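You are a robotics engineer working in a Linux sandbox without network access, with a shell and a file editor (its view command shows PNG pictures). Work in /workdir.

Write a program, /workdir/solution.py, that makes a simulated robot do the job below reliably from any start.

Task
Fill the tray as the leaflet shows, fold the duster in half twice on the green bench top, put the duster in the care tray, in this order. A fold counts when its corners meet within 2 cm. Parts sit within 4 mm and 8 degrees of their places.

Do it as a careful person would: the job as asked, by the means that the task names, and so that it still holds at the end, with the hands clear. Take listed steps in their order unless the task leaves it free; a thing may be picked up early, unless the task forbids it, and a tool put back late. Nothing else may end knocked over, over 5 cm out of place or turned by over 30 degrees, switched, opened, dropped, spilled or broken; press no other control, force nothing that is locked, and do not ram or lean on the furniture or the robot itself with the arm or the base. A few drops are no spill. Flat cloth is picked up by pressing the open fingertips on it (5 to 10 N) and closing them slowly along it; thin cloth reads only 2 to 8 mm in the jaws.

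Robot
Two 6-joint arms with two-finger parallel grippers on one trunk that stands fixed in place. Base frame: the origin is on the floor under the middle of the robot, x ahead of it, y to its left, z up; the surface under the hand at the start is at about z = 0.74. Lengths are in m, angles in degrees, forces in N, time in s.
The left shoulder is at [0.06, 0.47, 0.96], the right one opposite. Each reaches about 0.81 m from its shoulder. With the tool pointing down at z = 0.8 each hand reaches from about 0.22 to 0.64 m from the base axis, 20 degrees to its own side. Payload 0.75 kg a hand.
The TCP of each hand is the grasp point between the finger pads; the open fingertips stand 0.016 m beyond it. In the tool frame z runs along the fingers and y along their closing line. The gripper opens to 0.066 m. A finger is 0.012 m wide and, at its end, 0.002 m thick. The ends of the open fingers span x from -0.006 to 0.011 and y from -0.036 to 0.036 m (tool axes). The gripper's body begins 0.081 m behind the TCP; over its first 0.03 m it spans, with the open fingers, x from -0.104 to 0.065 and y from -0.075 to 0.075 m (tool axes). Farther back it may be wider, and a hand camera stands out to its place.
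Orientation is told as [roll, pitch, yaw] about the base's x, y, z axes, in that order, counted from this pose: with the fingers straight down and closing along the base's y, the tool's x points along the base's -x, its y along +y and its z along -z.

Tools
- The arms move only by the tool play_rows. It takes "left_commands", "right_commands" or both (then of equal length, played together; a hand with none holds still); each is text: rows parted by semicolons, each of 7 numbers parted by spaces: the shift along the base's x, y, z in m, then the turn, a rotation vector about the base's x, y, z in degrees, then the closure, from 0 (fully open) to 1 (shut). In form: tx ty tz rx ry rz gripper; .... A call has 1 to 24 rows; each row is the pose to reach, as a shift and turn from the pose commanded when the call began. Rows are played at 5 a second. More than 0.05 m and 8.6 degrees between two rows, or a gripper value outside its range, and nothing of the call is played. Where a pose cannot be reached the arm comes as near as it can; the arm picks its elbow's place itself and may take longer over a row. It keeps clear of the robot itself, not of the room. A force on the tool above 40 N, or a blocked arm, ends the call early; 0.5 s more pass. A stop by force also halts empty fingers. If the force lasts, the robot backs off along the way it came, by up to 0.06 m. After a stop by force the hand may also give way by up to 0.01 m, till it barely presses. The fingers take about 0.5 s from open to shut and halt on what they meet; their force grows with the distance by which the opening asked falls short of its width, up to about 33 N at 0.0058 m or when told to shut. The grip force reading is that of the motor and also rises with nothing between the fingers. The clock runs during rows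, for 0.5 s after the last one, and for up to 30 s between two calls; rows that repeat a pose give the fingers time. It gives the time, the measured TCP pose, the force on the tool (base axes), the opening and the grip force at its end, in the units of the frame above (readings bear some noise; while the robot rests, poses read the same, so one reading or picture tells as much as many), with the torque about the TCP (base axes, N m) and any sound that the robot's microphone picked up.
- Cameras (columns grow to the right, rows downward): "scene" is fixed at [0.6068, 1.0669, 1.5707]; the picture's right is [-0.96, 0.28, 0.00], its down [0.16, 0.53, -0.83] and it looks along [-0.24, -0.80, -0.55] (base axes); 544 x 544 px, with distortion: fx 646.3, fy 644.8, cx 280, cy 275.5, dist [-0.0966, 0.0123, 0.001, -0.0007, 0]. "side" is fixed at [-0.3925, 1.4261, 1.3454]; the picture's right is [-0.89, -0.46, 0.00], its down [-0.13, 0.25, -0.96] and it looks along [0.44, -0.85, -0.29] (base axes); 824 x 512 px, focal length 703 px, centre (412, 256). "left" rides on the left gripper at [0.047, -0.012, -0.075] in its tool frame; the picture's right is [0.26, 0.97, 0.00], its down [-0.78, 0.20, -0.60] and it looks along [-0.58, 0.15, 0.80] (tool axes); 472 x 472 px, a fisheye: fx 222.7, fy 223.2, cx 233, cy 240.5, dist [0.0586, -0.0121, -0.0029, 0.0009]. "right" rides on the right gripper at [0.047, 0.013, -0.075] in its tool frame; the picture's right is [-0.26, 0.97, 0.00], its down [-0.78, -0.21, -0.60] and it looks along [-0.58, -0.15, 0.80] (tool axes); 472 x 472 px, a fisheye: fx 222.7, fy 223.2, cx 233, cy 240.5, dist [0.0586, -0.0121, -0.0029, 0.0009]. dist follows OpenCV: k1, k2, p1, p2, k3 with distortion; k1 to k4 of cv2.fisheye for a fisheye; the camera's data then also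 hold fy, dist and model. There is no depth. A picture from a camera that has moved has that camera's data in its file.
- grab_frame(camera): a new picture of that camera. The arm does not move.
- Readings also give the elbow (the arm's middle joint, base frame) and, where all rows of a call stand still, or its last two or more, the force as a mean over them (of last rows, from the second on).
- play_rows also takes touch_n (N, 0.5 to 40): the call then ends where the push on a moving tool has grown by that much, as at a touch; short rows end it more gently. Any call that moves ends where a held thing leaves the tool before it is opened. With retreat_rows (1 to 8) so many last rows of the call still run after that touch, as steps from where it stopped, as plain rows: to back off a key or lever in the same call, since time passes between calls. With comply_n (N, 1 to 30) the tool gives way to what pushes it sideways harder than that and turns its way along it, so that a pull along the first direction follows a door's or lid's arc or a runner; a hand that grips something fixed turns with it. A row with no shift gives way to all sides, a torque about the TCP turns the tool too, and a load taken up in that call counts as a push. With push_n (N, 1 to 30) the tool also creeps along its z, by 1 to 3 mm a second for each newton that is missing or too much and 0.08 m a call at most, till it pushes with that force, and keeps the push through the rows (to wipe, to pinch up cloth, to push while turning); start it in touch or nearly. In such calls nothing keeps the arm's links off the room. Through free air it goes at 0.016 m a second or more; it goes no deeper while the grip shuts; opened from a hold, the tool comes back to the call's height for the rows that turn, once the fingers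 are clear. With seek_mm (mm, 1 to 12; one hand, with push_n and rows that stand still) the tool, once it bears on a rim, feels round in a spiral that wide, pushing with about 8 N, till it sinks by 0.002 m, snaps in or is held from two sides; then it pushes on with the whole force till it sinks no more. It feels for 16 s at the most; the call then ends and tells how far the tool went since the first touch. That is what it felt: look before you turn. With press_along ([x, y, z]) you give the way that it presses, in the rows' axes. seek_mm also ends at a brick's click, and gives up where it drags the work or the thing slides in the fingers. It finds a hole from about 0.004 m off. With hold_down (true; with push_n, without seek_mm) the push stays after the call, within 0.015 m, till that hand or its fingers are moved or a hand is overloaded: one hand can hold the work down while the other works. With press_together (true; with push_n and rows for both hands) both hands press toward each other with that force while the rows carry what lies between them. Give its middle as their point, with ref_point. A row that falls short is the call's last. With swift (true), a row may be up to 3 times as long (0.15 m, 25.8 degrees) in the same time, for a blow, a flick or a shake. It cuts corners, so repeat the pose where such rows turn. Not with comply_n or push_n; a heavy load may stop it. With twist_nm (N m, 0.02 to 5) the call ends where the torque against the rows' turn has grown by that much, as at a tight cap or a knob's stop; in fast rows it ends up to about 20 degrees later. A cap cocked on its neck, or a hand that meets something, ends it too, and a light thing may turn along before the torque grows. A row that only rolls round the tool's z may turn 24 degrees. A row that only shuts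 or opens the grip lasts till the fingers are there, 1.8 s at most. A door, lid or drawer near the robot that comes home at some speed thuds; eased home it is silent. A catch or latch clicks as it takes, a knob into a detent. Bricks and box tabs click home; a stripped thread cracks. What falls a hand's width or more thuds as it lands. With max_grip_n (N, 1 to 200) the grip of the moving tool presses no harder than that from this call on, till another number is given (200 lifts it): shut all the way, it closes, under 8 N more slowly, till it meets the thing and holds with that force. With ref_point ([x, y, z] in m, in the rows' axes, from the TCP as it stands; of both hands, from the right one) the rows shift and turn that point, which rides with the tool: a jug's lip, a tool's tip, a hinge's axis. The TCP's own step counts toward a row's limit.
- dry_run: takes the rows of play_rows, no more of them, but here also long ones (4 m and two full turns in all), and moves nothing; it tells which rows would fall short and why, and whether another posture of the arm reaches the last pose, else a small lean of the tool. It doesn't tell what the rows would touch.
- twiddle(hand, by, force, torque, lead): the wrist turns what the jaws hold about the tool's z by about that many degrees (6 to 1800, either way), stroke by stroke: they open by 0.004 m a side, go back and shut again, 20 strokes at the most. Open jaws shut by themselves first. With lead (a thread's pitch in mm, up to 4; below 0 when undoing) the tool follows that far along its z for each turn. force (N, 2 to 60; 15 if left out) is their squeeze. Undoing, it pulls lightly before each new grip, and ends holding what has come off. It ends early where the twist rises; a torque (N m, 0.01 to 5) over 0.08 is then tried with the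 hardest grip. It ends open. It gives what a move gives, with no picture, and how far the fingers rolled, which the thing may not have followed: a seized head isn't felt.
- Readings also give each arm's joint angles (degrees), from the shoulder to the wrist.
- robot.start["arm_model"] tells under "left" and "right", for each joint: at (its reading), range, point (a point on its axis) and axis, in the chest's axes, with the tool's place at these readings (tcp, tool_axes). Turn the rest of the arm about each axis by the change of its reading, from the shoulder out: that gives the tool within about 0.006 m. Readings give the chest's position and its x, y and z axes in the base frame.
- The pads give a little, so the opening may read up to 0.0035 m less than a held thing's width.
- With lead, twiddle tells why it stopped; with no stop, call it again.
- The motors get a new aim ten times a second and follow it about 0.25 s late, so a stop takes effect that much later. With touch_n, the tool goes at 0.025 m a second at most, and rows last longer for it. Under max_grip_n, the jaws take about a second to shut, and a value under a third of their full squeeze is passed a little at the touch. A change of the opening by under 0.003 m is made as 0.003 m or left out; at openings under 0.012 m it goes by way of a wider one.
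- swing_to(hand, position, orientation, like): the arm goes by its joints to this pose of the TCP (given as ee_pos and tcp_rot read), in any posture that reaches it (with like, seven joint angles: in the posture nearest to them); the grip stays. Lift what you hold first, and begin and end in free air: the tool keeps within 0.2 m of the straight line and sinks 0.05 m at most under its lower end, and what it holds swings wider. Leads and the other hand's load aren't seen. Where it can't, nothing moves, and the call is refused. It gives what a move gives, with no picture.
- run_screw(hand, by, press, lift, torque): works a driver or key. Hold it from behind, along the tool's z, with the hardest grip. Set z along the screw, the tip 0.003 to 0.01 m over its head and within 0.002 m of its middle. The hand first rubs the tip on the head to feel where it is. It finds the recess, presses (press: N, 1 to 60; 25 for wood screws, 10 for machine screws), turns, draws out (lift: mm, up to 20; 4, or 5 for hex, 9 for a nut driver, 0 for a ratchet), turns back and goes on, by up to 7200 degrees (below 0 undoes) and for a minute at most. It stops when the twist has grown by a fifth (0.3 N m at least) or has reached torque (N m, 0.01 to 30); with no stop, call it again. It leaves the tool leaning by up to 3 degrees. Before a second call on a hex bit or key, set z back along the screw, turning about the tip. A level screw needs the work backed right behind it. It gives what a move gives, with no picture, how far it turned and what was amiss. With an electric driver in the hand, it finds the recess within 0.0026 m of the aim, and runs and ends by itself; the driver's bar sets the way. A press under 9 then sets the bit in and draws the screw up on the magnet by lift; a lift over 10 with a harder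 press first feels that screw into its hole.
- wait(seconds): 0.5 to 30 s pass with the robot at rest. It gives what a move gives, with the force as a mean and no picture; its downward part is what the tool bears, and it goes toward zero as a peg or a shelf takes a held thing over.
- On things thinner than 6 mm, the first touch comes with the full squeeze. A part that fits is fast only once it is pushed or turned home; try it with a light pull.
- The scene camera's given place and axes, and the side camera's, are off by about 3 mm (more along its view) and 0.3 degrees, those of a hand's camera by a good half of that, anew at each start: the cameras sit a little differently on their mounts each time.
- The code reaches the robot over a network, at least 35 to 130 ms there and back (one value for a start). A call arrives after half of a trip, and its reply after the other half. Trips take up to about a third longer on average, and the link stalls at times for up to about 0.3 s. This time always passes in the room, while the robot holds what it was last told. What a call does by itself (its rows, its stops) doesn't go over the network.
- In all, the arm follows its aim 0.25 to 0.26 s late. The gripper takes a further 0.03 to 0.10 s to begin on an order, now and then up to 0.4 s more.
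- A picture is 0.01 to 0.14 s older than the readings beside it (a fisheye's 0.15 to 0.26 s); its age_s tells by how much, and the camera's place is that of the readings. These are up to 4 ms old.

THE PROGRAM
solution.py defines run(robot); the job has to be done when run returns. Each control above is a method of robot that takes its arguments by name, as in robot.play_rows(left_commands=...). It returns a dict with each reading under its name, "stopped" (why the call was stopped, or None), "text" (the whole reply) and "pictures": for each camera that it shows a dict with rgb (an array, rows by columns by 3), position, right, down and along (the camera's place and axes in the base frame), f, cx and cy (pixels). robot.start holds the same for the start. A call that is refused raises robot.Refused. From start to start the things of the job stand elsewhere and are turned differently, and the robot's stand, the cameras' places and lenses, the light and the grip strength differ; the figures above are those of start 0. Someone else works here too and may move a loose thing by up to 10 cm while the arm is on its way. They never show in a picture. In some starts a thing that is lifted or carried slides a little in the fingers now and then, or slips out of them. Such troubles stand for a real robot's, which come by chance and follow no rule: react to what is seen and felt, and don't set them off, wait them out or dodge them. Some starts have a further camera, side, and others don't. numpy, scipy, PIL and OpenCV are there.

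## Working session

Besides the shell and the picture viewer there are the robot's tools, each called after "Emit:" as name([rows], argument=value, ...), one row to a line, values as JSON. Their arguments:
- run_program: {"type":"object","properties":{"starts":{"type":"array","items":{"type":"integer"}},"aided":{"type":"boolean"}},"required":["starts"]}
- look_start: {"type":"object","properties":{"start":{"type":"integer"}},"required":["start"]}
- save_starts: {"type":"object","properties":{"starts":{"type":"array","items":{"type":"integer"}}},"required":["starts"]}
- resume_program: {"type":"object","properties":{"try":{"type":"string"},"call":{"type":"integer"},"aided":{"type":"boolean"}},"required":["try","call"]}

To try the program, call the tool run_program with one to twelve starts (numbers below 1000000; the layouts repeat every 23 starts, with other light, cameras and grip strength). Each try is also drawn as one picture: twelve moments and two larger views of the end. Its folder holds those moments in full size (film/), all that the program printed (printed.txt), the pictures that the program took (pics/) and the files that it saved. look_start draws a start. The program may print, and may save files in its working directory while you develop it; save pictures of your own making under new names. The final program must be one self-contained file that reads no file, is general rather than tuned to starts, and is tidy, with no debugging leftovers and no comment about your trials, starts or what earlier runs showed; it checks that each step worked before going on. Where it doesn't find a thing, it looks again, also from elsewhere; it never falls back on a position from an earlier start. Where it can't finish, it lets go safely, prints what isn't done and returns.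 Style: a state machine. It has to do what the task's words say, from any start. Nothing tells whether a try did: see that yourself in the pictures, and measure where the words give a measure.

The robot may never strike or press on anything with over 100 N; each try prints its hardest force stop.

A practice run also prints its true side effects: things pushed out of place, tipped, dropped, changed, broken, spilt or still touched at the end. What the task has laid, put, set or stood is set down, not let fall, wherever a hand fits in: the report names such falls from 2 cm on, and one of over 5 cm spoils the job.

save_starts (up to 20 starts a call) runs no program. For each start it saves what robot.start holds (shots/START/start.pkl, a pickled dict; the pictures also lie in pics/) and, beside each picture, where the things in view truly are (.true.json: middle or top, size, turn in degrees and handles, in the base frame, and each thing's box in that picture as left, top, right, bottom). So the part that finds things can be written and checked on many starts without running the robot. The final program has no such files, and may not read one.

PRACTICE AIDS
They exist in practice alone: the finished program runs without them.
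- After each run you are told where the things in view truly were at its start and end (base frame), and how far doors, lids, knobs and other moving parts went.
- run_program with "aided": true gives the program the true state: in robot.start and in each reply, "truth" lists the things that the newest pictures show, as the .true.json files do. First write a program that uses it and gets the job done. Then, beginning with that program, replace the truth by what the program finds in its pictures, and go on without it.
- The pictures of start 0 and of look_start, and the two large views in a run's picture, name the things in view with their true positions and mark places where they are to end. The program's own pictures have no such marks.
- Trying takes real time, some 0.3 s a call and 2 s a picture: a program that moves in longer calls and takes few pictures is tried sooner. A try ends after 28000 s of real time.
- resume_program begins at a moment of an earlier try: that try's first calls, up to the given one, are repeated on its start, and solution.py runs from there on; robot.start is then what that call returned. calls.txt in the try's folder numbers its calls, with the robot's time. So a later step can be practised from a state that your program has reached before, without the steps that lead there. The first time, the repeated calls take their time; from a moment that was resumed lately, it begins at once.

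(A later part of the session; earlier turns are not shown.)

```bash
cd /workdir && cat src/s2_body.py
```

```text
# ---------------------------------------------------------------- pictures

def sample(image, pixels):
    flat = np.asarray(pixels, np.float32).reshape(len(pixels), -1, 2)
    return cv2.remap(image, flat, None, cv2.INTER_LINEAR).reshape(pixels.shape[:-1] + image.shape[2:])


class Fit:
    """A thing's pose as a picture shows it. root and rest are the picture's evidence: |root @ step - rest| is least."""

    def __init__(self, shape, frame, root, rest, found, share):
        self.shape, self.frame, self.root, self.rest, self.found, self.share = shape, frame, root, rest, found, share
        self.rate = 0.0

    @property
    def pos(self):
        return self.frame[:3, 3]

    def good(self, share=0.55, found=20):
        return self.share >= share and self.found >= found


class Picture:
    """A fisheye picture of a hand camera. Its frame has x to the right, y down and z along the view."""

    def __init__(self, shot, arm):
        self.rgb = shot["rgb"].astype(np.float32)
        self.focal = np.array([shot["f"], shot["fy"]])
        self.middle = np.array([shot["cx"], shot["cy"]])
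        self.bend = np.array(shot["dist"], float)
        axes = Rotation.from_matrix(np.array([shot["right"], shot["down"], shot["along"]]).T).as_matrix()
        self.mount = shifted(inverse(arm.reading) @ pose(shot["position"], axes), arm.camera_shift)
        self.arm, self.reading, self.joints, self.width = arm, arm.reading, arm.joints, arm.width
        self.place(arm.pose)
        self.tones = self.colour_tones()
        self.maps = {}
        self.open = np.zeros(self.rgb.shape[:2], np.uint8)
        cv2.circle(self.open, tuple(self.middle.astype(int)), int(1.15 * self.focal[0]), 1, -1)
        self.open[int(0.88 * len(self.open)):] = self.open[:3] = self.open[:, :3] = self.open[:, -3:] = 0
        self.whole = self.open.copy()
        fingers = Fingers(self.width)
        for points in fingers.both(fingers.WEDGE) + fingers.both(fingers.KNUCKLE):
            self.hide(apply(self.hand, points))

    def colour_tones(self):
        logs = np.log(cv2.GaussianBlur(self.rgb, (0, 0), 0.8) + 8)
        tones = np.dstack([logs[..., 0] - logs[..., 1], logs[..., 2] - logs[..., 1], logs[..., 1]])
        few = tones[::4, ::4].reshape(-1, 3)
        green = few[(few[:, 0] < -0.1) & (few[:, 1] < 0.03) & (few[:, 1] > -0.35) & (few[:, 2] > 4.2)]
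        if len(green) > 1500 or (self.arm.bench_tone is None and len(green)):
            self.arm.bench_tone = np.r_[np.median(green[:, :2], axis=0), np.percentile(green[:, 2], 70)].astype(np.float32)
        return tones if self.arm.bench_tone is None else tones - self.arm.bench_tone

    def like(self, colour):
        if colour not in self.maps:
            self.maps[colour] = likeness(self.tones, colour)
        return self.maps[colour]

    def place(self, hand):
        """Takes the picture as made with the TCP at this pose."""
        self.hand = hand
        self.frame = hand @ self.mount
        self.pos = self.frame[:3, 3]

    def stretch(self, angle):
        return np.polyval(np.r_[self.bend[::-1], 1.0], angle * angle)

    def pixels(self, points):
        q = (np.asarray(points) - self.pos) @ self.frame[:3, :3]
        side = np.hypot(q[..., 0], q[..., 1]) + 1e-12
        angle = np.minimum(np.arctan2(side, q[..., 2]), 1.6)
        return q[..., :2] * (angle * self.stretch(angle) / side)[..., None] * self.focal + self.middle

    def rays(self, pixels):
        m = (np.asarray(pixels, float) - self.middle) / self.focal
        angle = radius = np.linalg.norm(m, axis=-1) + 1e-12
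        for _ in range(5):
            angle = radius / self.stretch(angle)
        q = np.concatenate([m * (np.sin(angle) / radius)[..., None], np.cos(angle)[..., None]], axis=-1)
        return q @ self.frame[:3, :3].T

    def ground(self, pixels, height=0.0):
        """Where these pixels' rays are so high above the bench."""
        rays = self.rays(pixels)
        return self.pos + rays * ((BENCH_Z + height - self.pos[2]) / np.minimum(rays[..., 2], -0.05))[..., None]

    def hide(self, points):
        """Leaves out of account what the convex hull of these points covers."""
        way = unit(points - self.pos)
        view = unit(way.mean(axis=0))
        side = unit(np.cross(view, self.frame[:3, 0] + [0, 0, 0.1]))
        flat = way @ np.array([side, np.cross(view, side)]).T / np.maximum(way @ view, 0.05)[:, None]
        hull = points[cv2.convexHull(flat.astype(np.float32), returnPoints=False)[:, 0]]
        outline = hull[:, None] + (np.roll(hull, -1, axis=0) - hull)[:, None] * np.linspace(0, 1, 8)[:, None]
        outline = [self.pixels(outline.reshape(-1, 3)).round().astype(np.int32)]
        cv2.fillPoly(self.open, outline, 0)
        cv2.polylines(self.open, outline, True, 0, 5)

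    def sees(self, points):
        return sample(self.open, self.pixels(np.atleast_2d(points))) > 0

    def match(self, edges, reach, mask):
        """Looks for each edge within reach (px) of where it should be: its pixel, its normal and whether it is there."""
        pixels = self.pixels(edges.points)
        tangent = unit(self.pixels(edges.points + 1e-4 * edges.tangents) - pixels)
        normal = tangent[:, ::-1] * [1, -1]
        normal *= np.sign(((self.pixels(edges.points + 1e-4 * edges.across) - pixels) * normal).sum(1))[:, None]
        steps = np.arange(-reach - 3.5, reach + 3.6, 0.5)
        line = pixels[:, None] + steps[:, None] * normal[:, None]
        profile = sum(sample(self.rgb, line + side * tangent[:, None]) for side in (-1, 0, 1)) / 3
        change = np.linalg.norm(profile[:, 7:-3] - profile[:, 3:-7], axis=2)
        tones, clear, steps = sample(self.tones, line), sample(mask, line) > 0, steps[5:-5]
        before, after = tones[:, :-10], tones[:, 10:]
        known = (edges.after != ANY)[:, None]
        fitting = likeness(before, edges.before[:, None]) * np.where(
            known, likeness(after, edges.after[:, None]), 1 - 0.8 * likeness(after, edges.before[:, None]))
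        peak = (change >= np.roll(change, 1, axis=1)) & (change >= np.roll(change, -1, axis=1))
        score = np.minimum(change, 20 + 0.2 * change) * (0.15 + fitting) * peak * clear[:, 5:-5] * np.exp(-0.5 * (steps / reach) ** 2)
        best = score[:, 2:-2].argmax(axis=1) + 2
        rows, near = np.arange(len(best))[:, None], best[:, None] + np.arange(-2, 3)
        weight = change[rows, near] - change[rows, near].min(axis=1, keepdims=True) + 1e-6
        shift = (weight * steps[near]).sum(axis=1) / weight.sum(axis=1)
        return pixels + shift[:, None] * normal, normal, score[rows[:, 0], best] > 3.5

    def fit(self, shape, guess, spread, reaches=(4, 3, 2), mask=None):
        """Lays the shape's edges on the picture's. spread: how far off the guess may be, in its own axes."""
        mask = self.open if mask is None else mask
        frame, spread = guess, np.array(spread, float)
        prior = np.kron(np.eye(2), guess[:3, :3].T) / spread[:, None]
        for reach in reaches:
            edges = shape.edges(apply(inverse(frame), self.pos))
            edges = edges.only(sample(mask, self.pixels(apply(frame, edges.points))) > 0)
            if len(edges.points) < 10:
                break
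            targets, normals, there = self.match(edges.moved(frame), reach, mask)
            if there.sum() < 8:
                break
            own, targets, normals = edges.points[there], targets[there], normals[there]
            for _ in range(3):
                points = apply(frame, own)
                moved = self.pixels(points + 1e-5 * np.vstack([np.zeros(3), np.eye(3)])[:, None])
                miss = ((targets - moved[0]) * normals).sum(axis=1)
                slope = ((moved[1:] - moved[0]) * normals).sum(axis=2).T / 1e-5
                slope = np.hstack([slope, np.radians(np.cross(points - frame[:3, 3], slope))])
                weight = 1 / np.sqrt(1 + (3 * miss / reach) ** 2) / (0.12 * np.sqrt(len(miss)))
                step = np.linalg.lstsq(np.vstack([slope * weight[:, None], prior]),
                                       np.r_[miss * weight, prior @ offset(frame, guess)], rcond=None)[0]
                frame, miss = nudged(frame, step), miss - slope @ step
        else:
            basis, root = np.linalg.qr(slope * weight[:, None])
            found = int((np.abs(miss) < 1.0).sum())
            return Fit(shape, frame, root, basis.T @ (miss * weight), found, found / len(there))
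        return Fit(shape, guess, np.zeros((6, 6)), np.zeros(6), 0, 0.0)

    def camera_shift(self):
        """How far the camera sits off its stated place, as the open fingers show it; None if they don't."""
        fit = self.fit(Fingers(self.width), self.hand, [0.003] * 3 + [0.01] * 3, (10, 6, 3, 2), self.whole)
        return self.arm.camera_shift - apply(inverse(self.hand), fit.pos) if fit.good(0.75) else None

    def rate(self, shape, frame, shifts, margin):
        """How well the colours on both sides of its edges suit the shape at each of these shifts."""
        edges = shape.edges(apply(inverse(frame), self.pos)).moved(frame)
        edges = edges.only(slice(None, None, len(edges.points) // 60 + 1))
        across = unit(np.cross(edges.tangents, edges.points - self.pos))
        across *= margin * np.sign((across * edges.across).sum(axis=1))[:, None]
        first, second = (self.pixels(edges.points + side * across + shifts[:, None]) for side in (-1, 1))
        before, after = sample(self.tones, first), sample(self.tones, second)
        beyond = np.maximum(likeness(after, COLOUR["bench"]), 0.5 - 0.5 * likeness(after, edges.before))
        suits = likeness(before, edges.before) * np.where(edges.after == ANY, beyond, likeness(after, edges.after))
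        clear = (sample(self.open, first) > 0) & (sample(self.open, second) > 0)
        return (suits * clear).sum(axis=1) / (0.75 * clear.sum(axis=1) + 0.25 * len(across))

    def search(self, part, stances, where, slack):
        """All parts of a kind that the picture shows, best first.

        stances: the poses to try, at x = y = 0; where: tells for points on the bench whether to look there."""
        rows, columns = np.nonzero(((self.like(part.key_colour) > 0.4) & (self.open > 0))[::2, ::2])
        candidates = []
        for stance in stances:
            key = apply(stance, UP * part.key_height)
            seeds = self.ground(np.c_[columns, rows] * 2, key[2] - BENCH_Z)[:, :2] - key[:2]
            seeds = seeds[where(seeds)]
            tiles = np.floor(seeds / 0.05)
            for tile in np.unique(tiles, axis=0):
                some = seeds[(tiles == tile).all(axis=1)]
                low, high = some.min(axis=0) - 0.008, some.max(axis=0) + 0.008
                frame = shifted(stance, np.r_[(low + high) / 2, 0])
                margin = max(0.002, 2 * dist(frame[:3, 3], self.pos) / self.focal[0])
                grid = np.stack(np.meshgrid(*(np.arange(-h, h, margin) for h in (high - low) / 2), [0.0]), axis=-1).reshape(-1, 3)
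                rates = self.rate(part, frame, grid, margin)
                candidates.append((rates.max(), shifted(frame, grid[rates.argmax()])))
        fits = []
        for rate, frame in sorted(candidates, key=lambda c: -c[0])[:8]:
            middle = apply(frame, UP * part.height / 2)
            if rate > 0.7 * part.least and all(dist(middle, apply(f.frame, UP * part.height / 2)) > 1.8 * part.radius for f in fits):
                fit = self.fit(part, frame, slack)
                fit.rate = self.rate(part, fit.frame, np.zeros((1, 3)), max(0.0015, 2 * dist(fit.pos, self.pos) / self.focal[0]))[0]
                if fit.good(0.45) and fit.rate > part.least:
                    fits.append(fit)
        return sorted(fits, key=lambda f: -f.rate * f.share)

    def scan(self, shape, frames, reach, step):
        """The best rated pose of a large shape, among these frames shifted by up to reach in x and y."""
        grid = np.stack(np.meshgrid(*(np.arange(-r, r + 1e-6, step) for r in reach), [0.0]), axis=-1).reshape(-1, 3)
        rates = np.array([self.rate(shape, frame, grid, step) for frame in frames])
        which, where = np.unravel_index(rates.argmax(), rates.shape)
        return shifted(frames[which], grid[where])

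    def find_tray(self, guess=None):
        """The tray, anywhere in the picture or near a guess."""
        if guess is not None:
            fit = self.fit(TRAY, guess, [0.005, 0.005, 0.003, 0.8, 0.8, 2], (8, 5, 3, 2))
            if fit.good(0.6, 50):
                return fit
        rows, columns = np.nonzero(((self.like(COLOUR["wood"]) > 0.5) & (self.open > 0))[::4, ::4])
        spots = self.ground(np.c_[columns, rows] * 4, 0.01)
        spots = spots[(spots[:, 0] > 0.25) & (spots[:, 0] < 0.62) & (np.abs(spots[:, 1] - self.pos[1]) < 0.4)]
        if len(spots) < 60:
            return None
        frames = [pose(at(np.median(spots, axis=0)), turn(UP * yaw)) for yaw in range(-24, 25, 6)]
        rough = self.scan(TRAY, frames, (0.14, 0.14), 0.014)
        rough = self.scan(TRAY, [nudged(rough, np.r_[np.zeros(5), yaw]) for yaw in (-4, -2, 0, 2, 4)], (0.018, 0.018), 0.006)
        fit = self.fit(TRAY, rough, [0.01, 0.01, 0.01, 4, 4, 3], (10, 8, 6, 4, 3, 2))
        return fit if fit.good(0.6, 50) else None

    def find_bench_edge(self):
        frames = [pose(at((0.25, self.pos[1])), turn(UP * yaw)) for yaw in range(-12, 13, 2)]
        fit = self.fit(BENCH, self.scan(BENCH, frames, (0.12, 0), 0.005), [0.01, 1e-4, 1e-4, 0.01, 0.01, 3], (6, 4, 2))
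        return fit if fit.good(0.6, 30) else None


# ---------------------------------------------------------------- calibration

class Mark:
    """A thing at rest on the bench."""

    def __init__(self, shape, frame):
        self.shape = shape
        self.frame = pose(at(frame[:3, 3]), turn(UP * heading(frame[:3, 0])))
        self.first = self.frame
        self.seen = 0

    @property
    def pos(self):
        return self.frame[:3, 3]


class Atlas:
    """Fits the arms' models and the things' places together, so that all pictures of resting things agree."""

    JITTER = np.array([0.0007] * 3 + [0.15] * 3)     # what the arms' models leave unexplained
    GATE = 30

    def __init__(self, arms):
        self.arms = arms
        self.terms = len(Arm.SPREAD)
        self.marks, self.views = [], []
        self.doubt = np.diag(np.tile(Arm.SPREAD, 2) ** 2)

    def hand(self, view):
        correction, slope = view["arm"].correction(view["joints"])
        return correction @ view["reading"], slope

    def evidence(self, view, sightings):
        """For each sighting: its misses, and their slopes by all unknowns and by the hand's pose."""
        hand, by_terms = self.hand(view)
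        camera = hand @ view["mount"]
        first = self.terms * self.arms.index(view["arm"])
        for mark, seen, root, rest in sightings:
            seen, root = camera @ seen, root @ np.kron(np.eye(2), camera[:3, :3].T)
            by_hand = -root.copy()
            by_hand[:, 3:] -= root[:, :3] @ np.radians(np.cross(np.eye(3), seen[:3, 3] - hand[:3, 3])).T
            slope = np.zeros((6, len(self.doubt)))
            slope[:, first:first + self.terms] = by_hand @ by_terms
            place = 2 * self.terms + 3 * self.marks.index(mark)
            slope[:, place:place + 3] = root[:, [0, 1, 5]]
            yield root @ offset(seen, mark.frame) - rest, slope, by_hand * self.JITTER

    def solve(self, rounds):
        for _ in range(rounds):
            loose = [[0.1, 0.1, 0.01 if isinstance(mark.shape, Round) else 10] for mark in self.marks]
            spread = np.concatenate([Arm.SPREAD] * 2 + loose)
            state = np.concatenate([arm.errors for arm in self.arms] + [offset(m.first, m.frame)[[0, 1, 5]] for m in self.marks])
            normal, pull = np.diag(1 / spread ** 2), -state / spread ** 2
            for view in self.views:
                if view["sightings"]:
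                    miss, slope, jitter = (np.concatenate(c) for c in zip(*self.evidence(view, view["sightings"])))
                    weight = np.linalg.inv(np.diag(np.repeat(view["distrust"], 6)) + jitter @ jitter.T)
                    normal, pull = normal + slope.T @ weight @ slope, pull - slope.T @ weight @ miss
                    view["last"] = miss, slope, weight
            self.doubt = np.linalg.inv(normal)
            step = self.doubt @ pull
            for view in self.views:
                if view["sightings"]:
                    miss, slope, weight = view["last"]
                    left = (weight @ (miss + slope @ step)).reshape(-1, 6) * np.array(view["distrust"])[:, None]
                    view["distrust"] = list(1 + (left ** 2).sum(axis=1) / 6)
            for i, arm in enumerate(self.arms):
                arm.errors = arm.errors + step[i * self.terms:(i + 1) * self.terms]
            for mark, (x, y, yaw) in zip(self.marks, step[2 * self.terms:].reshape(-1, 3)):
                mark.frame = nudged(mark.frame, np.array([x, y, 0, 0, 0, yaw]))

    def surprise(self, view, sighting):
        miss, slope, jitter = next(self.evidence(view, [sighting]))
        return miss @ np.linalg.solve(np.eye(6) + jitter @ jitter.T + slope @ self.doubt @ slope.T, miss)

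    def add(self, picture, fits, known):
        """Takes in a picture's fits and gives the mark of each: one of the known ones, or a new one.

        The picture and the fits are moved to where the models now put them."""
        view = dict(arm=picture.arm, joints=picture.joints, reading=picture.reading, mount=picture.mount, sightings=[], distrust=[])
        self.views.append(view)
        to_camera, axes = inverse(picture.frame), np.kron(np.eye(2), picture.frame[:3, :3])
        marks = {}
        for batch in ([f for f in fits if f.shape is not STICK], [f for f in fits if f.shape is STICK]):
            for fit in batch:
                seen = (to_camera @ fit.frame, fit.root @ axes, fit.rest)
                rated = [(self.surprise(view, (m, *seen)), m) for m in known if m.shape is fit.shape and m not in marks.values()]
                surprise, mark = min(rated, key=lambda r: r[0], default=(np.inf, None))
                if surprise > self.GATE:
                    mark = Mark(fit.shape, self.hand(view)[0] @ picture.mount @ seen[0])
                    self.marks.append(mark)
                    self.doubt = np.pad(self.doubt, (0, 3))
                mark.seen, marks[fit] = len(self.views), mark
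                view["sightings"].append((mark, *seen))
                view["distrust"].append(1.0)
            if batch:
                self.solve(3 if len(self.views) < 12 else 1)
        picture.place(self.hand(view)[0])
        for fit in fits:
            fit.frame = picture.frame @ to_camera @ fit.frame
        return [marks[fit] for fit in fits]


# ---------------------------------------------------------------- motion

class Body:
    """Moves both arms. All poses are true ones, as far as the arms' models know them."""

    def __init__(self, robot):
        self.robot = robot
        self.left, self.right = Arm("left", robot.start), Arm("right", robot.start)
        self.arms = (self.left, self.right)

    def call(self, control, **arguments):
        try:
            reply = getattr(self.robot, control)(**arguments)
        except self.robot.Refused as refusal:
            raise Setback(f"{control} was refused: {refusal}")
        if "left_ee_pos" in reply:
            for arm in self.arms:
                arm.read(reply)
        return reply

    def picture(self, arm):
        return Picture(self.call("grab_frame", camera=arm.side)["pictures"][arm.side], arm)

    def play(self, rows, **options):
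        """Plays rows of (read pose, opening) for each arm; tells why they ended early, if they did."""
        origin = {arm: arm.reading for arm in rows}
        for first in range(0, len(next(iter(rows.values()))), 24):
            commands = {}
            for arm, steps in rows.items():
                steps = steps[first:first + 24]
                numbers = [np.r_[offset(origin[arm], frame), np.clip(1 - width / FULL_OPEN, 0, 1)] for frame, width in steps]
                commands[arm.side + "_commands"] = ";".join(" ".join(f"{x:.5f}" for x in row) for row in numbers)
                origin[arm], arm.aim_width = steps[-1]
            reply = self.call("play_rows", **commands, **options)
            short = [f"{key}: {why}" for key, why in reply.items() if "out of reach" in key]
            if reply["stopped"] or short:
                return reply["stopped"] or short[0]
        return None

    def move(self, paths, step=0.04, swing=8.0, rest=0, **options):
        """Takes each arm through its waypoints, all in step. A waypoint is a pose, or a pose and an opening."""
        legs = {}
        for arm, waypoints in paths.items():
            joints, width, legs[arm] = arm.joints, arm.aim_width, [(arm.reading, arm.aim_width)]
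            for waypoint in waypoints:
                target, width = waypoint if isinstance(waypoint, tuple) else (waypoint, width)
                frame, joints = arm.as_read(target, joints)
                legs[arm].append((frame, width))
        rows = {arm: [] for arm in paths}
        for i in range(len(next(iter(paths.values())))):
            steps = {arm: offset(legs[arm][i][0], legs[arm][i + 1][0]) for arm in paths}
            count = int(max(max(dist(s[:3], 0) / step, dist(s[3:], 0) / swing) for s in steps.values())) + 1
            for arm in paths:
                (frame, width), last_width = legs[arm][i], legs[arm][i + 1][1]
                for share in np.arange(1, count + 1) / count:
                    rows[arm].append((nudged(frame, share * steps[arm]), width + share * (last_width - width)))
        return self.play({arm: steps + steps[-1:] * rest for arm, steps in rows.items()}, **options)

    def settle(self, targets, within=0.0015, tries=5):
        """Corrects the rest that soft joints leave between pose and target."""
        for _ in range(tries):
            misses = [offset(arm.pose, target) for arm, target in targets.items()]
            if all(dist(m[:3], 0) < within and dist(m[3:], 0) < 1000 * within for m in misses):
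                return True
            if self.move({arm: [target] for arm, target in targets.items()}, step=0.02, rest=1):
                break
        return False

    def grip(self, widths, rest=1, **options):
        return self.play({arm: [(arm.reading, width)] * (1 + rest) for arm, width in widths.items()}, **options)
```

```bash
cd /workdir && cat dev/harness.py dev/data.py dev/t12.py dev/use.sh dev/build.sh dev/mock.py dev/show.py; cat dev/exp_p1.py
```

```text
import pickle, numpy as np, time
class Rec:
    """wraps the robot, records all calls"""
    def __init__(s,robot):
        s._r=robot; s.start=robot.start; s.Refused=robot.Refused; s.truth=robot.start.get('truth'); s.f=open('calls.pkl','wb'); s.n=0; s.clock=robot.start.get('clock',0)
        pickle.dump(robot.start,s.f)
    def __getattr__(s,name):
        def f(**kw):
            r=getattr(s._r,name)(**kw); s.n+=1; s.last=r; s.clock=r.get('clock',s.clock)
            if r.get('truth') is not None: s.truth=r['truth']
            pickle.dump((name,kw,r),s.f); s.f.flush()
            return r
        return f
    def thing(s,n): return [t for t in s.truth if t['name']==n]
def calls(run):
    import glob
    f=open(glob.glob(f'/workdir/runs/{run}/calls.pkl')[0],'rb'); st=pickle.load(f); L=[]
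    try:
        while True: L.append(pickle.load(f))
    except EOFError: pass
    return st,L
from sol import *
from harness import *
import base
NAME={'wax tin':TIN,'oil bottle':BOTTLE,'cork sanding block':CORK,'filler stick':STICK}
def pictures(run,theta=True,shift=False):
    st,L=base.load(run) if run.startswith('004') else calls(run)
    arms={h:Arm(h,st) for h in('left','right')}
    for h,a in arms.items():
        s=Picture(st['pictures'][h],a).camera_shift()
        if shift and s is not None: a.camera_shift=s
    if theta:
        th=pickle.load(open('/workdir/dev/theta.pkl','rb'))
        for h,a in arms.items(): a.errors=th.get((tuple(st['left_ee_pos']),h),a.errors)
    for i,(n,k,r) in enumerate(L):
        if 'left_ee_pos' in r:
            for a in arms.values(): a.read(r)
        if n=='grab_frame' and k['camera'] in arms:
            p=Picture(r['pictures'][k['camera']],arms[k['camera']]); p.truth=r.get('truth'); p.i=i; yield p
def true_parts(p):
    return [(NAME[t['name']],pose(np.array(t['centre'])-UP*NAME[t['name']].height/2)) for t in p.truth if t['name'] in NAME and t['tilt']<2]
def true_tray(p):
    for t in p.truth:
        if t['name']=='care tray' and 'centre' in t and t['tilt']<1 and t['centre'][2]<0.757: return pose(at(t['centre']),turn(UP*(t['yaw']+90)))
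def draw(p,fits,k=2,gamma=0.8):
    im=cv2.resize(np.uint8(255*(p.rgb/255)**gamma),None,fx=k,fy=k,interpolation=cv2.INTER_CUBIC)
    for f in fits:
        e=f.shape.edges(apply(inverse(f.frame),p.pos)).moved(f.frame); e=e.only(p.sees(e.points))
        if not len(e.points): continue
        t,n,ok=p.match(e,2,p.open); u=p.pixels(e.points); ok&=abs(((t-u)*n).sum(1))<1
        for x,o in zip(u,ok): cv2.circle(im,tuple(np.int32((x*k+(k-1)/2)*8)),5+k,(255,0,0) if o else (0,0,255),-1,cv2.LINE_AA,3)
    return im
def crop(p,f,S=300):
    c=apply(f.frame,UP*f.shape.height/2); u=p.pixels(c); h=int(max(f.shape.radius,f.shape.height/2)*1.35/dist(c,p.pos)*230); k=max(2,int(S/2/h))
    im=np.pad(draw(p,[f],k),((h*k,h*k),(h*k,h*k),(0,0))); x,y=np.clip(np.int32(u*k),0,471*k); im=cv2.resize(im[y:y+2*h*k,x:x+2*h*k],(S,S),interpolation=cv2.INTER_AREA)
    cv2.putText(im,f'{p.i} {f.share:.2f} {f.found}',(2,14),0,0.5,(255,0,255),2); return im
import json
def start_pics(n):
    st=pickle.load(open(f'/workdir/shots/{n}/start.pkl','rb'))
    for h in('left','right'):
        a=Arm(h,st); s=Picture(st['pictures'][h],a).camera_shift()
        if s is not None: a.camera_shift=s
        p=Picture(st['pictures'][h],a); p.i=n; p.truth=json.load(open(f'/workdir/shots/{n}/pics/000_{h}.true.json'))['things']; yield p
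from data import *
from base import wr,mont
import sys
np.set_printoptions(precision=1,suppress=True,linewidth=200)
where=lambda q:(q[:,0]>0.18)&(q[:,0]<0.68)&(q[:,1]>-0.22)&(q[:,1]<0.62)
ims=[]; TV=[]
for run in ('004_start0','004_start3','004_start10'):
    atlas=None; known=[]; t0=time.process_time(); arms={}
    st,L=base.load(run); arms={h:Arm(h,st) for h in('left','right')}; atlas=Atlas(tuple(arms.values()))
    for h,a in arms.items(): a.camera_shift=Picture(st['pictures'][h],a).camera_shift()
    T=[(NAME[t['name']],np.array(t['centre'][:2])) for t in st['truth'] if t['name'] in NAME]+[(TRAY,np.array(t['top'][:2])+[0.037,0]) for t in st['truth'] if t['name']=='care tray' and 'top' in t]
    k=0
    for n,kw,r in L:
        if 'left_ee_pos' in r:
            for a in arms.values(): a.read(r)
        if n!='grab_frame' or kw['camera'] not in arms: continue
        p=Picture(r['pictures'][kw['camera']],arms[kw['camera']]); k+=1
        fits=[]
        for s in PARTS: fits+=[f for f in p.search(s,[pose(at((0,0)))],where,[0.004,0.004,0.004,3,3,0.01]) if f.good(0.6)][:2 if s is STICK else 1]
        if kw['camera']=='right':
            g=[m for m in known if m.shape is TRAY]; f=p.find_tray(g[-1].frame if g else None); fits+=[f] if f else []
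            if f: TV.append((p,f))
        f=p.find_bench_edge(); fits+=[f] if f else []
        ms=atlas.add(p,fits,known); new=[m for m in ms if m not in known]; known+=new
        if k in(1,3,6,12,22,24,28,44) : 
            print(k,kw['camera'][0],len(known),' '.join('%s%s'%(m.shape.name[:2],(m.pos[:2]-min((t for s,t in T if s is m.shape),key=lambda t:dist(t,m.pos[:2])))*1000) for m in known if m.shape is not BENCH),[(round(m.pos[0],4),round(heading(m.frame[:3,0]),2)) for m in known if m.shape is BENCH])
        if k in (1,23,30,40): ims.append(draw(p,fits,1))
    print(run,time.process_time()-t0,[np.round(np.percentile(sum([v['distrust'] for v in atlas.views],[]),[50,90,100]),2)]); print([a.errors/a.SPREAD for a in arms.values()])
wr(mont(ims,4)); pickle.dump([(p,f.frame) for p,f in TV[::2]],open('/tmp/tv.pkl','wb'))
#!/bin/sh
printf "import sys\nsys.path.insert(0,'/workdir/dev')\nfrom $1 import run\n" > /workdir/solution.py
#!/bin/sh
cd /workdir/src; cat $(LC_ALL=C ls s*.py) > /workdir/dev/sol.py
import sys,json,os,importlib
from base import *
class Mock:
    class Refused(Exception): pass
    def __init__(s,n=0):
        s.start=pickle.load(open(f'/workdir/shots/{n}/start.pkl','rb'))
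        s.start['truth']=json.load(open(f'/workdir/shots/{n}/pics/000_scene.true.json'))['things']
        s.st={k:v for k,v in s.start.items() if k!='pictures'}
    def play_rows(s,**k):
        n=set()
        for h in('left','right'):
            if h+'_commands' in k:
                rows=np.array([[float(x) for x in r.split()] for r in k[h+'_commands'].split(';')]); assert len(rows)<=24; n.add(len(rows))
                d=np.diff(np.vstack([np.zeros(7),rows]),axis=0); m=3 if k.get('swift') else 1
                assert np.linalg.norm(d[:,:3],axis=1).max()<0.05*m,d
                assert np.isfinite(rows).all()
                r=rows[-1]; p=np.array(s.st[h+'_ee_pos'])+r[:3]; p[2]=max(p[2],0.756)
                s.st[h+'_ee_pos']=list(p); s.st[h+'_tcp_rot']=list(to_rpy(rv(r[3:6])@from_rpy(s.st[h+'_tcp_rot']))); s.st[h+"_gripper_width"]=max(0.002,0.066*(1-r[6]))
        assert len(n)==1
        s.st['clock']+=0.2*len(rows)+0.5
        return dict(s.st,pictures={})
    def grab_frame(s,camera): return dict(stopped=None,pictures={camera:s.start['pictures'][camera]},truth=s.start['truth'])
    def wait(s,seconds): return dict(s.st,pictures={})
if __name__=='__main__':
    os.chdir('/tmp'); importlib.import_module(sys.argv[1]).run(Mock())
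import sys,glob,cv2,numpy as np
from base import mont
run=sys.argv[1]; pat=sys.argv[2] if len(sys.argv)>2 else '*'
sl=eval('slice('+sys.argv[3]+')') if len(sys.argv)>3 else slice(None)
fs=[f for f in sorted(sum([glob.glob(f'/workdir/runs/{run}/pics/{p}.png') for p in pat.split(',')],[])) if '/000_' not in f][sl]
cols=int(sys.argv[4]) if len(sys.argv)>4 else 4
S=1600//cols
ims=[]
for f in fs:
    im=cv2.imread(f); k=S/max(im.shape[:2]); im=cv2.resize(im,None,fx=k,fy=k,interpolation=cv2.INTER_AREA if k<1 else cv2.INTER_CUBIC)
    cv2.putText(im,f.split('/')[-1][:-4],(3,16),0,0.55,(0,0,255),2); ims.append(im)
cv2.imwrite('/workdir/dev/a.png',mont(ims,cols))
from sol import *
from harness import *
np.set_printoptions(precision=1,suppress=True,linewidth=200)
K=np.r_[[1e3]*3,1,1,1]
def run(robot):
    r=Rec(robot); b=Body(r); th=pickle.load(open('/workdir/dev/theta.pkl','rb'))
    for a in b.arms: a.errors=th[tuple(r.start['left_ee_pos']),a.side]
    L,R=b.left,b.right
    C=np.array(r.thing('care tray')[0]['top'])+[0.037,0,0]
    things=list(r.truth)
    def exact(a,T,n=7,say=True):
        o=[]
        for i in range(n):
            m=offset(a.pose,T)*K; o.append('%.1f/%.1f'%(dist(m[:3],0),dist(m[3:],0)))
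            if dist(m[:3],0)<0.6 and dist(m[3:],0)<0.8: break
            b.move({a:[T]},step=0.02,rest=1)
        if say: print('   ',' '.join(o))
    def take(a,p,gh,yaw):
        T=tool(at(p,gh),yaw)
        b.move({a:[tool(at(a.pos,0.16),yaw),(shifted(T,[0,0,0.1]),0.066)]},rest=1); b.picture(a)
        b.move({a:[shifted(T,[0,0,0.045])]},rest=1); exact(a,shifted(T,[0,0,0.045]),2,False); b.picture(a)
        b.move({a:[T]},step=0.015,rest=1); exact(a,T,3,False); b.picture(a)
        b.grip({a:0},rest=4,max_grip_n=20); b.picture(a); print(' took',a.side,a.width,offset(T,a.pose)*K)
        b.move({a:[shifted(T,[0,0,0.1])]},step=0.025,rest=1); b.picture(a)
    def put(a,p,gh,yaw,floor,w):
        T=tool(at(p,gh+floor),yaw)
        b.move({a:[shifted(T,[0,0,0.1]),shifted(T,[0,0,0.045])]},rest=1); b.picture(a)
        b.move({a:[shifted(T,[0,0,0.02])]},rest=1); exact(a,shifted(T,[0,0,0.018]),say=floor>0); b.picture(a)
        s=b.move({a:[shifted(T,[0,0,-0.015])]},step=0.004,touch_n=5); print(' down',a.side,offset(T,a.pose)*K,a.force,(s or '')[:20]); b.picture(a)
        if floor and a.pos[2]-T[2,3]>0.005:
            s=b.play({a:[(a.reading,0)]*4},push_n=8,seek_mm=5); print(' seek',offset(T,a.pose)*K,a.force,s,[(k,v) for k,v in r.last.items() if k not in r.start and 'mean' not in k and 'allow' not in k]); b.picture(a)
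        b.grip({a:w},rest=3); b.picture(a)
        b.move({a:[shifted(a.pose,[0,0,0.11])]},step=0.025,rest=1); b.picture(a)
    b.move({R:[tool([0.35,-0.35,1.0])]})
    spec=[('wax tin',0,0.023,(0.109,0.075),-45,0.062),('oil bottle',0,0.047,(0.109,0.0144),0,0.046),('cork sanding block',0,0.025,(0.109,-0.0412),45,0.054),('filler stick',0,0.043,(0.1284,-0.0904),0,0.026),('filler stick',1,0.043,(0.0904,-0.0904),0,0.026)]
    relay=np.array([0.33,-0.02])
    for n,i,gh,pk,yaw,w in spec:
        t=[t for t in things if t['name']==n][i]; print(n,r.clock)
        take(L,t['centre'],gh,L.azimuth(t['centre'])/2); put(L,relay,gh,-30,0,w)
        b.move({L:[tool([0.33,0.3,0.95],-30)]})
        take(R,relay,gh,30); put(R,C[:2]+pk,gh,yaw,0.004,w)
        b.move({R:[tool(at(C[:2]+[0.14,0],0.17))]},rest=2); b.picture(R); print('  true',(np.array(sorted(r.thing(n),key=lambda t:dist(t['centre'][:2],C[:2]+pk))[0]['centre'])-C)*1000)
    for w in (0.066,0.05,0.035,0.016,0):
        b.move({L:[(tool([0.36,0.3,0.86],-20,-15),w)],R:[(tool([0.4,-0.05,0.86],20,-15),w)]},rest=3); b.picture(L); b.picture(R)
```

```bash
cd /workdir && cat dev/cl.py; cat dev/exp_c3.py; ls runs/009_start0; cat shots/0/pics/*scene*.true.json | head -120
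```

```text
from base import *
PARTS=('wax tin','oil bottle','cork sanding block','filler stick')
def unit(v): v=np.array(v,float); return v/np.linalg.norm(v)
def P3(p,z): return np.array([p[0],p[1],z])
def fit_tool(h,p,cdir,lim=0.59):
    """closing line along cdir (deg), lean about it only if enough, else toward the shoulder"""
    az=azim(h,p); yaw=cdir-90
    yaw=az+(yaw-az+90)%180-90
    for lean in range(0,50):
        R=tool(yaw,lean,yaw)
        if np.linalg.norm(p-0.2*R[:,2]-SH[h])<lim: return R
    return reach_tool(h,p,az)
class CB(Bot):
    def dus(b,tag='',cam='scene'):
        b.shot(cam); d=b.thing('duster')
        if d:
            c=np.array(d[0]['own_corners']); b.d=d[0]
            print(f"{b.st['clock']:.0f}",tag,' '.join('(%d %d %d)'%tuple(x) for x in c*1000),d[0]['lies_open'],d[0]['top_z']); return c
        print(tag,'not seen')
    def rep(b,t,h='left'): print('  ',t,h[0],b.pos(h),b.force(h),b.width(h),(b.st['stopped'] or '')[:60])
    def clear(b):
        parts=[t for t in b.truth if t['name'] in PARTS]
        b.go('right',[0.3,-0.4,1.0],tool(0))
        for k,t in enumerate(sorted(parts,key=lambda t:-t["foot_top_z"][1])):
            p=P3(t['centre'],max(0.765,t['foot_top_z'][1]-0.01)); R=reach_tool('left',p,azim('left',p))
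            b.go('left',P3(p,0.87),R,0,step=0.049,hold=1); b.go('left',p,R,hold=1); b.move(left=[(None,None,1)])
            b.move(left=[(P3(p,0.9),),([0.3+0.05*k,0.80,0.9],tool(0)),([0.3+0.05*k,0.80,0.8],)],step=0.049); b.move(left=[(None,None,0)]); b.by("left",[0,0,0.08])
    def pinch(b,spec,opening=0.04,push=6):
        """spec: hand->(xy,cdir)"""
        g=1-opening/0.066; T={}
        for h,(p,cd) in spec.items():
            p=P3(p,0.756); T[h]=(p,fit_tool(h,p,cd))
        b.move(**{h:[(P3(b.pos(h),max(0.86,b.pos(h)[2])),None,g),(p+[0,0,0.08],R,g)] for h,(p,R) in T.items()},hold=1)
        b.move(**{h:[(p+[0,0,0.03],R)] for h,(p,R) in T.items()},hold=2)
        for h,(p,R) in T.items():
            b.go(h,p+[0,0,0.012],R,hold=2,step=0.01)
            b.go(h,p-[0,0,0.025],R,touch_n=4,step=0.005)
            b.shot(h)
            for k in range(3):
                r=b.move(**{h:[(None,None,x) for x in np.linspace(1-b.width(h)/0.066,1,9)[1:]]},push_n=push,hold=1)
                if not r['stopped']: break
            b.rep('pinched',h)
            b.by(h,[0,0,0.018],hold=1)
        return T
    def letgo(b,hs,g=0.6):
        b.move(**{h:[(None,None,g)] for h in hs},hold=2)
        b.move(**{h:[(b.pos(h)+[0,0,0.1],)] for h in hs},step=0.02)
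    def view(b,tag,c=(0.42,0.02)):
        b.move(left=[([c[0]-0.02,c[1]+0.13,1.05],tool(0,-10,0),0)],right=[([c[0]-0.02,c[1]-0.13,1.05],tool(0,-10,0),0)],hold=2)
        b.shot('right'); return b.dus(tag,'left')
def ang(v): return np.degrees(np.arctan2(v[1],v[0]))
from cl import *
def run(robot):
  b=CB(robot)
  try:
    y=0.0;W=0.122
    def both(x,z,w=W,lean=0): return dict(left=([x,y+w,z],reach_tool('left',[x,y+w,z],0)),right=([x,y-w,z],reach_tool('right',[x,y-w,z],0)))
    def path(L,**k): 
        L=[both(*a) for a in L]; return b.move(left=[a['left'] for a in L],right=[a['right'] for a in L],**k)
    path([(0.25,1.08)],hold=6); path([(0.25,1.08)],hold=2)
    path([(0.25,1.04),(0.32,0.93),(0.42,0.83),(0.56,0.775)],step=0.03,hold=2); b.dus('laid')
    b.letgo(('left','right')); c=b.view('flat')
    far=np.argsort(-c[:,0])[:2]; far=far[np.argsort(-c[far,1])]; near=np.argsort(c[:,0])[:2]; near=near[np.argsort(-c[near,1])]
    m=c.mean(0); spec={};tg={}
    for h,i,j in zip(('left','right'),near,far):
        u=unit((m-c[i])[:2]); spec[h]=(c[i,:2]+0.021*u,90); tg[h]=c[j,:2]+0.021*unit((m-c[j])[:2])
    T=b.pinch(spec)
    W={h:[] for h in T}
    for t in np.linspace(0,1,13)[1:]:
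        for h in T:
            p=P3(T[h][0][:2]*(1-t)+tg[h]*t,0.77+0.10*np.sin(np.pi*t)); yaw=to_rpy(T[h][1])[2]
            W[h].append((p,reach_tool(h,p,yaw)))
    b.move(**W,step=0.02,hold=2); b.dus('fold1 held'); b.shot('left')
    b.letgo(('left','right')); c=b.view('fold1')
    A=(c[near[0]]+c[far[0]])[:2]/2; B=(c[near[1]]+c[far[1]])[:2]/2; u=unit(B-A); v=np.array([u[1],-u[0]]); v*=-np.sign(v[0])
    p=B-0.02*u+0.07*v; q=A+0.02*u+0.07*v
    b.go('left',[0.3,0.45,1.0],tool(0))
    T=b.pinch({'right':(p,ang(u))}); yaw=to_rpy(T['right'][1])[2]
    W=[]
    for t in np.linspace(0,1,13)[1:]:
        x=P3(p*(1-t)+q*t,0.772+0.10*np.sin(np.pi*t)); W.append((x,reach_tool('right',x,yaw)))
    b.move(right=W,step=0.02,hold=2); b.dus('fold2 held'); b.shot('right')
    b.letgo(('right',)); c=b.view('fold2')
  finally: b.save()
calls.pkl
calls.txt
film
film.png
pics
printed.txt
solution.py
{"time_s": 0.0, "things": [{"name": "wax tin", "centre": [0.338, 0.373, 0.755], "size": [0.053, 0.053, 0.031], "yaw": -179.0, "tilt": 0, "foot_top_z": [0.74, 0.771], "box": [298, 415, 330, 450]}, {"name": "oil bottle", "centre": [0.436, 0.051, 0.782], "size": [0.034, 0.034, 0.084], "yaw": -117.0, "tilt": 0, "foot_top_z": [0.74, 0.824], "box": [207, 297, 225, 338]}, {"name": "cork sanding block", "centre": [0.385, 0.289, 0.757], "size": [0.044, 0.044, 0.034], "yaw": -34.0, "tilt": 0, "foot_top_z": [0.74, 0.774], "box": [260, 388, 286, 418]}, {"name": "filler stick", "centre": [0.327, 0.159, 0.766], "size": [0.016, 0.016, 0.052], "yaw": 64.0, "tilt": 0, "foot_top_z": [0.74, 0.792], "box": [279, 335, 288, 360]}, {"name": "filler stick", "centre": [0.399, 0.103, 0.766], "size": [0.016, 0.016, 0.052], "yaw": 143.0, "tilt": 0, "foot_top_z": [0.74, 0.792], "box": [236, 324, 245, 348]}, {"name": "duster",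 "centre": [0.587, 0.19, 0.762], "corners": [[0.542, 0.256, 0.741], [0.594, 0.102, 0.76], [0.689, 0.135, 0.741], [0.561, 0.305, 0.745]], "top_z": 0.805, "own_corners": [[0.561, 0.305, 0.745], [0.565, 0.2, 0.741], [0.689, 0.135, 0.741], [0.544, 0.22, 0.779]], "lies_open": 0.2, "box": [93, 352, 183, 435]}, {"name": "green bench top", "top": [0.608, -0.05, 0.74], "size": [1.28, 0.74], "yaw": -90.0}, {"name": "care tray", "top": [0.391, -0.375, 0.744], "size": [0.22, 0.218], "yaw": -90.0}, {"name": "care tray", "centre": [0.428, -0.375, 0.755], "size": [0.232, 0.304, 0.03], "yaw": -90.0, "tilt": 0, "foot_top_z": [0.74, 0.77], "box": [122, 196, 255, 264]}, {"name": "leaflet", "centre": [0.753, -0.193, 0.873], "size": [0.42, 0.193, 0.265], "yaw": -91.0, "tilt": 0, "foot_top_z": [0.74, 1.005], "box": [-3, 148, 106, 358]}]}
```

View /workdir/start0/pics/000_scene.png

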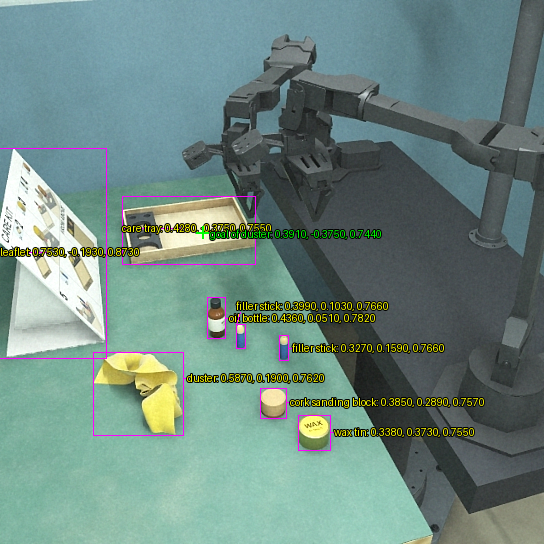

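```bash
cd /workdir && cut -c1-230 runs/009_start3/printed.txt; cut -c1-200 runs/009_start10/printed.txt | grep -A3 'down right'; cat dev/base.py | grep -n "def " 
```

```text
wax tin 2.2
 took left 0.0522 [-0.4  0.3 -1.1 -0.  -0.1  0. ]
 down left [ 2.1 -3.9  4.4 -1.5 -0.9 -0. ] [0.2 0.8 0.5] 
 took right 0.0 [ 6.   6.1 24.   1.8 -1.4 -0. ]
    2.2/0.4 1.9/0.2 2.4/0.3 2.2/0.4 1.8/0.4 1.6/0.4 2.1/0.3
 down right [ 4.5  1.4 -3.8  0.5 -1.3  0.1] [0.5 0.5 0.5] 
  true [-88. 361.  11.]
oil bottle 75.0
 took left 0.0325 [-4.4 -0.7 -2.2 -0.1  1.  -0.3]
 down left [-1.6  1.7  9.   0.7  0.5 -0.2] [ 1.2 -2.3  1.7] stopped in row 4 (le
 took right 0.0 [-4.3  9.8  4.4  1.  -0.3  1.1]
    3.0/0.3 2.1/0.4 2.5/0.4 2.3/0.3 1.7/0.3 0.5/0.3
 down right [ 5.7  0.7 -7.6  0.2 -1.1  0. ] [1.2 0.4 0.8] 
  true [-66. 428.  13.]
cork sanding block 143.1
 took left 0.043 [ 0.3  1.4 -1.6 -0.1  0.2  0.2]
 down left [ 3.7 -7.7 35.1 -2.3 -1.3  0.2] [0.2 0.2 6. ] stopped in row 4 (le
 took right 0.0 [19.9  9.2 42.1  4.1 -3.  -1.1]
    1.9/0.5 2.4/0.2 2.8/0.4 1.8/0.3 1.6/0.4 1.5/0.3 2.0/0.3
 down right [ 3.3  0.  -4.2  0.2 -1.3 -0.1] [1.4 0.5 0.8] 
  true [-119.  358.   50.]
filler stick 215.9
 took left 0.0147 [ 1.1 -1.5 -1.1 -0.2 -0.2  0.4]
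 down left [ 2.8 -3.4 29.  -1.  -0.8  0.3] [-1.4  2.5 -0.4] stopped in row 3 (le
 took right 0.0333 [-4.2 15.3 22.8  2.7 -0.9  0.9]
    1.8/0.3 2.6/0.5 2.0/0.3 1.8/0.2 1.8/0.2 0.7/0.2 1.2/0.3
 down right [ 3.9  0.8 -3.9  0.1 -1.2 -0.1] [ 1.  -0.2  0. ] 
  true [-148.  304.   33.]
filler stick 284.7
 took left 0.0 [-0.8  1.3 -2.7  0.3  0.3 -0.1]
 down left [ 1.3 -3.1 18.6 -0.8 -0.3  0.1] [-0.5  0.  -0.7] stopped in row 5 (le
 took right 0.0 [14.7  2.1 20.6  2.1 -1.4 -0.3]
    2.9/0.3 1.0/0.2 1.8/0.4 2.1/0.2 2.0/0.4 2.0/0.3 2.1/0.4
 down right [ 4.4  1.1 -5.3  0.2 -1.   0.1] [-0.5  0.8  0.3] 
  true [-157.  303.   30.]
 down right [ 0.1  0.5 12.3  0.2 -0.2  0.3] [0.2 0.4 1.2] stopped in row 5 (ri
 seek [ 1.7  5.1  8.   0.5 -1.2 -0.2] [ 1.  -1.6  8.9] None [('the right tool went since the first touch', [0.0007, 0.0049, -0.0041]), ('stops so far', '1, the hardest at 41 N')]
  true [108.  85.  15.]
oil bottle 82.5
--
 down right [ 3.4  0.3 13.2 -0.2 -1.2  0.4] [2.9 0.9 1.6] stopped in row 6 (ri
 seek [ 2.  -0.8 10.9  0.2 -1.5  3.2] [4.5 3.8 8.5] None [('the right tool went since the first touch', [-0.0012, -0.0012, -0.0022]), ('stops so far', '1, the hardest at 41 N')]
  true [72. -6. 31.]
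cork sanding block 167.0
--
 down right [ 4.6  2.9  7.7 -0.1 -0.9  0.2] [-0.3  0.4  6.2] stopped in row 8 (ri
 seek [ 9.6  5.7  7.8  0.2 -2.1  1.9] [ 3.5  3.7 13.3] None [('the right tool went since the first touch', [0.0046, 0.0025, 0.0003]), ('stops so far', '1, the hardest at 41 N')]
  true [109. -41.  26.]
filler stick 252.9
--
 down right [ 2.2 -0.9 -3.6 -0.4 -0.9  0.3] [1.  0.3 0.1] 
  true [ 420. -155.    4.]
filler stick 321.9
 took left 0.0 [-13.6  79.2  82.4   0.5   0.   -0.3]
--
 down right [ 6.5 -2.6  3.3 -0.8 -1.8 -0. ] [-0.8  0.1  1.4] 
  true [ 420. -155.    4.]
5:def rv(v): return Rot.from_rotvec(v,degrees=True).as_matrix()
6:def from_rpy(a): return Rot.from_euler('xyz',a,degrees=True).as_matrix()@DOWN
7:def to_rpy(R): return Rot.from_matrix(R@DOWN).as_euler('xyz',degrees=True)
8:def logR(R): return Rot.from_matrix(R).as_rotvec(degrees=True)
9:def tool(yaw=0,lean=0,lean_dir=0):
13:    def __init__(s,p):
19:    def project(s,P):
22:    def pix(s,q):
30:    def dirs(s,uv):
40:    def rays(s,uv): return s.dirs(uv)@s.R.T
41:    def ground(s,uv,z):
43:    def top(s,x0,x1,y0,y1,z=0.74,res=0.001,img=None):
49:    def __init__(s,robot):
53:    def call(s,name,**kw):
59:    def save(s,n='log.pkl'): pickle.dump((s.r.start,s.log),open(n,'wb'))
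60:    def pos(s,h): return np.array(s.st[h+'_ee_pos'])
61:    def rot(s,h): return from_rpy(s.st[h+'_tcp_rot'])
62:    def width(s,h): return s.st[h+'_gripper_width']
63:    def force(s,h): return np.array(s.st[h+'_ft_force'])
64:    def thing(s,n): return [t for t in s.truth if t['name']==n]
65:    def shot(s,c):
69:    def move(s,step=0.04,turn=8,hold=0,rel=False,**kw):
97:    def go(s,h,p=None,R=None,g=None,**kw): return s.move(**{h:[(p,R,g)]},**kw)
98:    def by(s,h,d,**kw): return s.go(h,s.pos(h)+d,**kw)
99:def load(run):
102:def mont(ims,cols):
110:def wr(im,n='a'): cv2.imwrite(f'/workdir/dev/{n}.png',np.ascontiguousarray(im[...,::-1]) if im.ndim==3 else im)
112:def reach_tool(h,p,yaw,lim=0.585):
118:def azim(h,p): return np.degrees(np.arctan2(p[1]-SH[h][1],p[0]-SH[h][0]))
```

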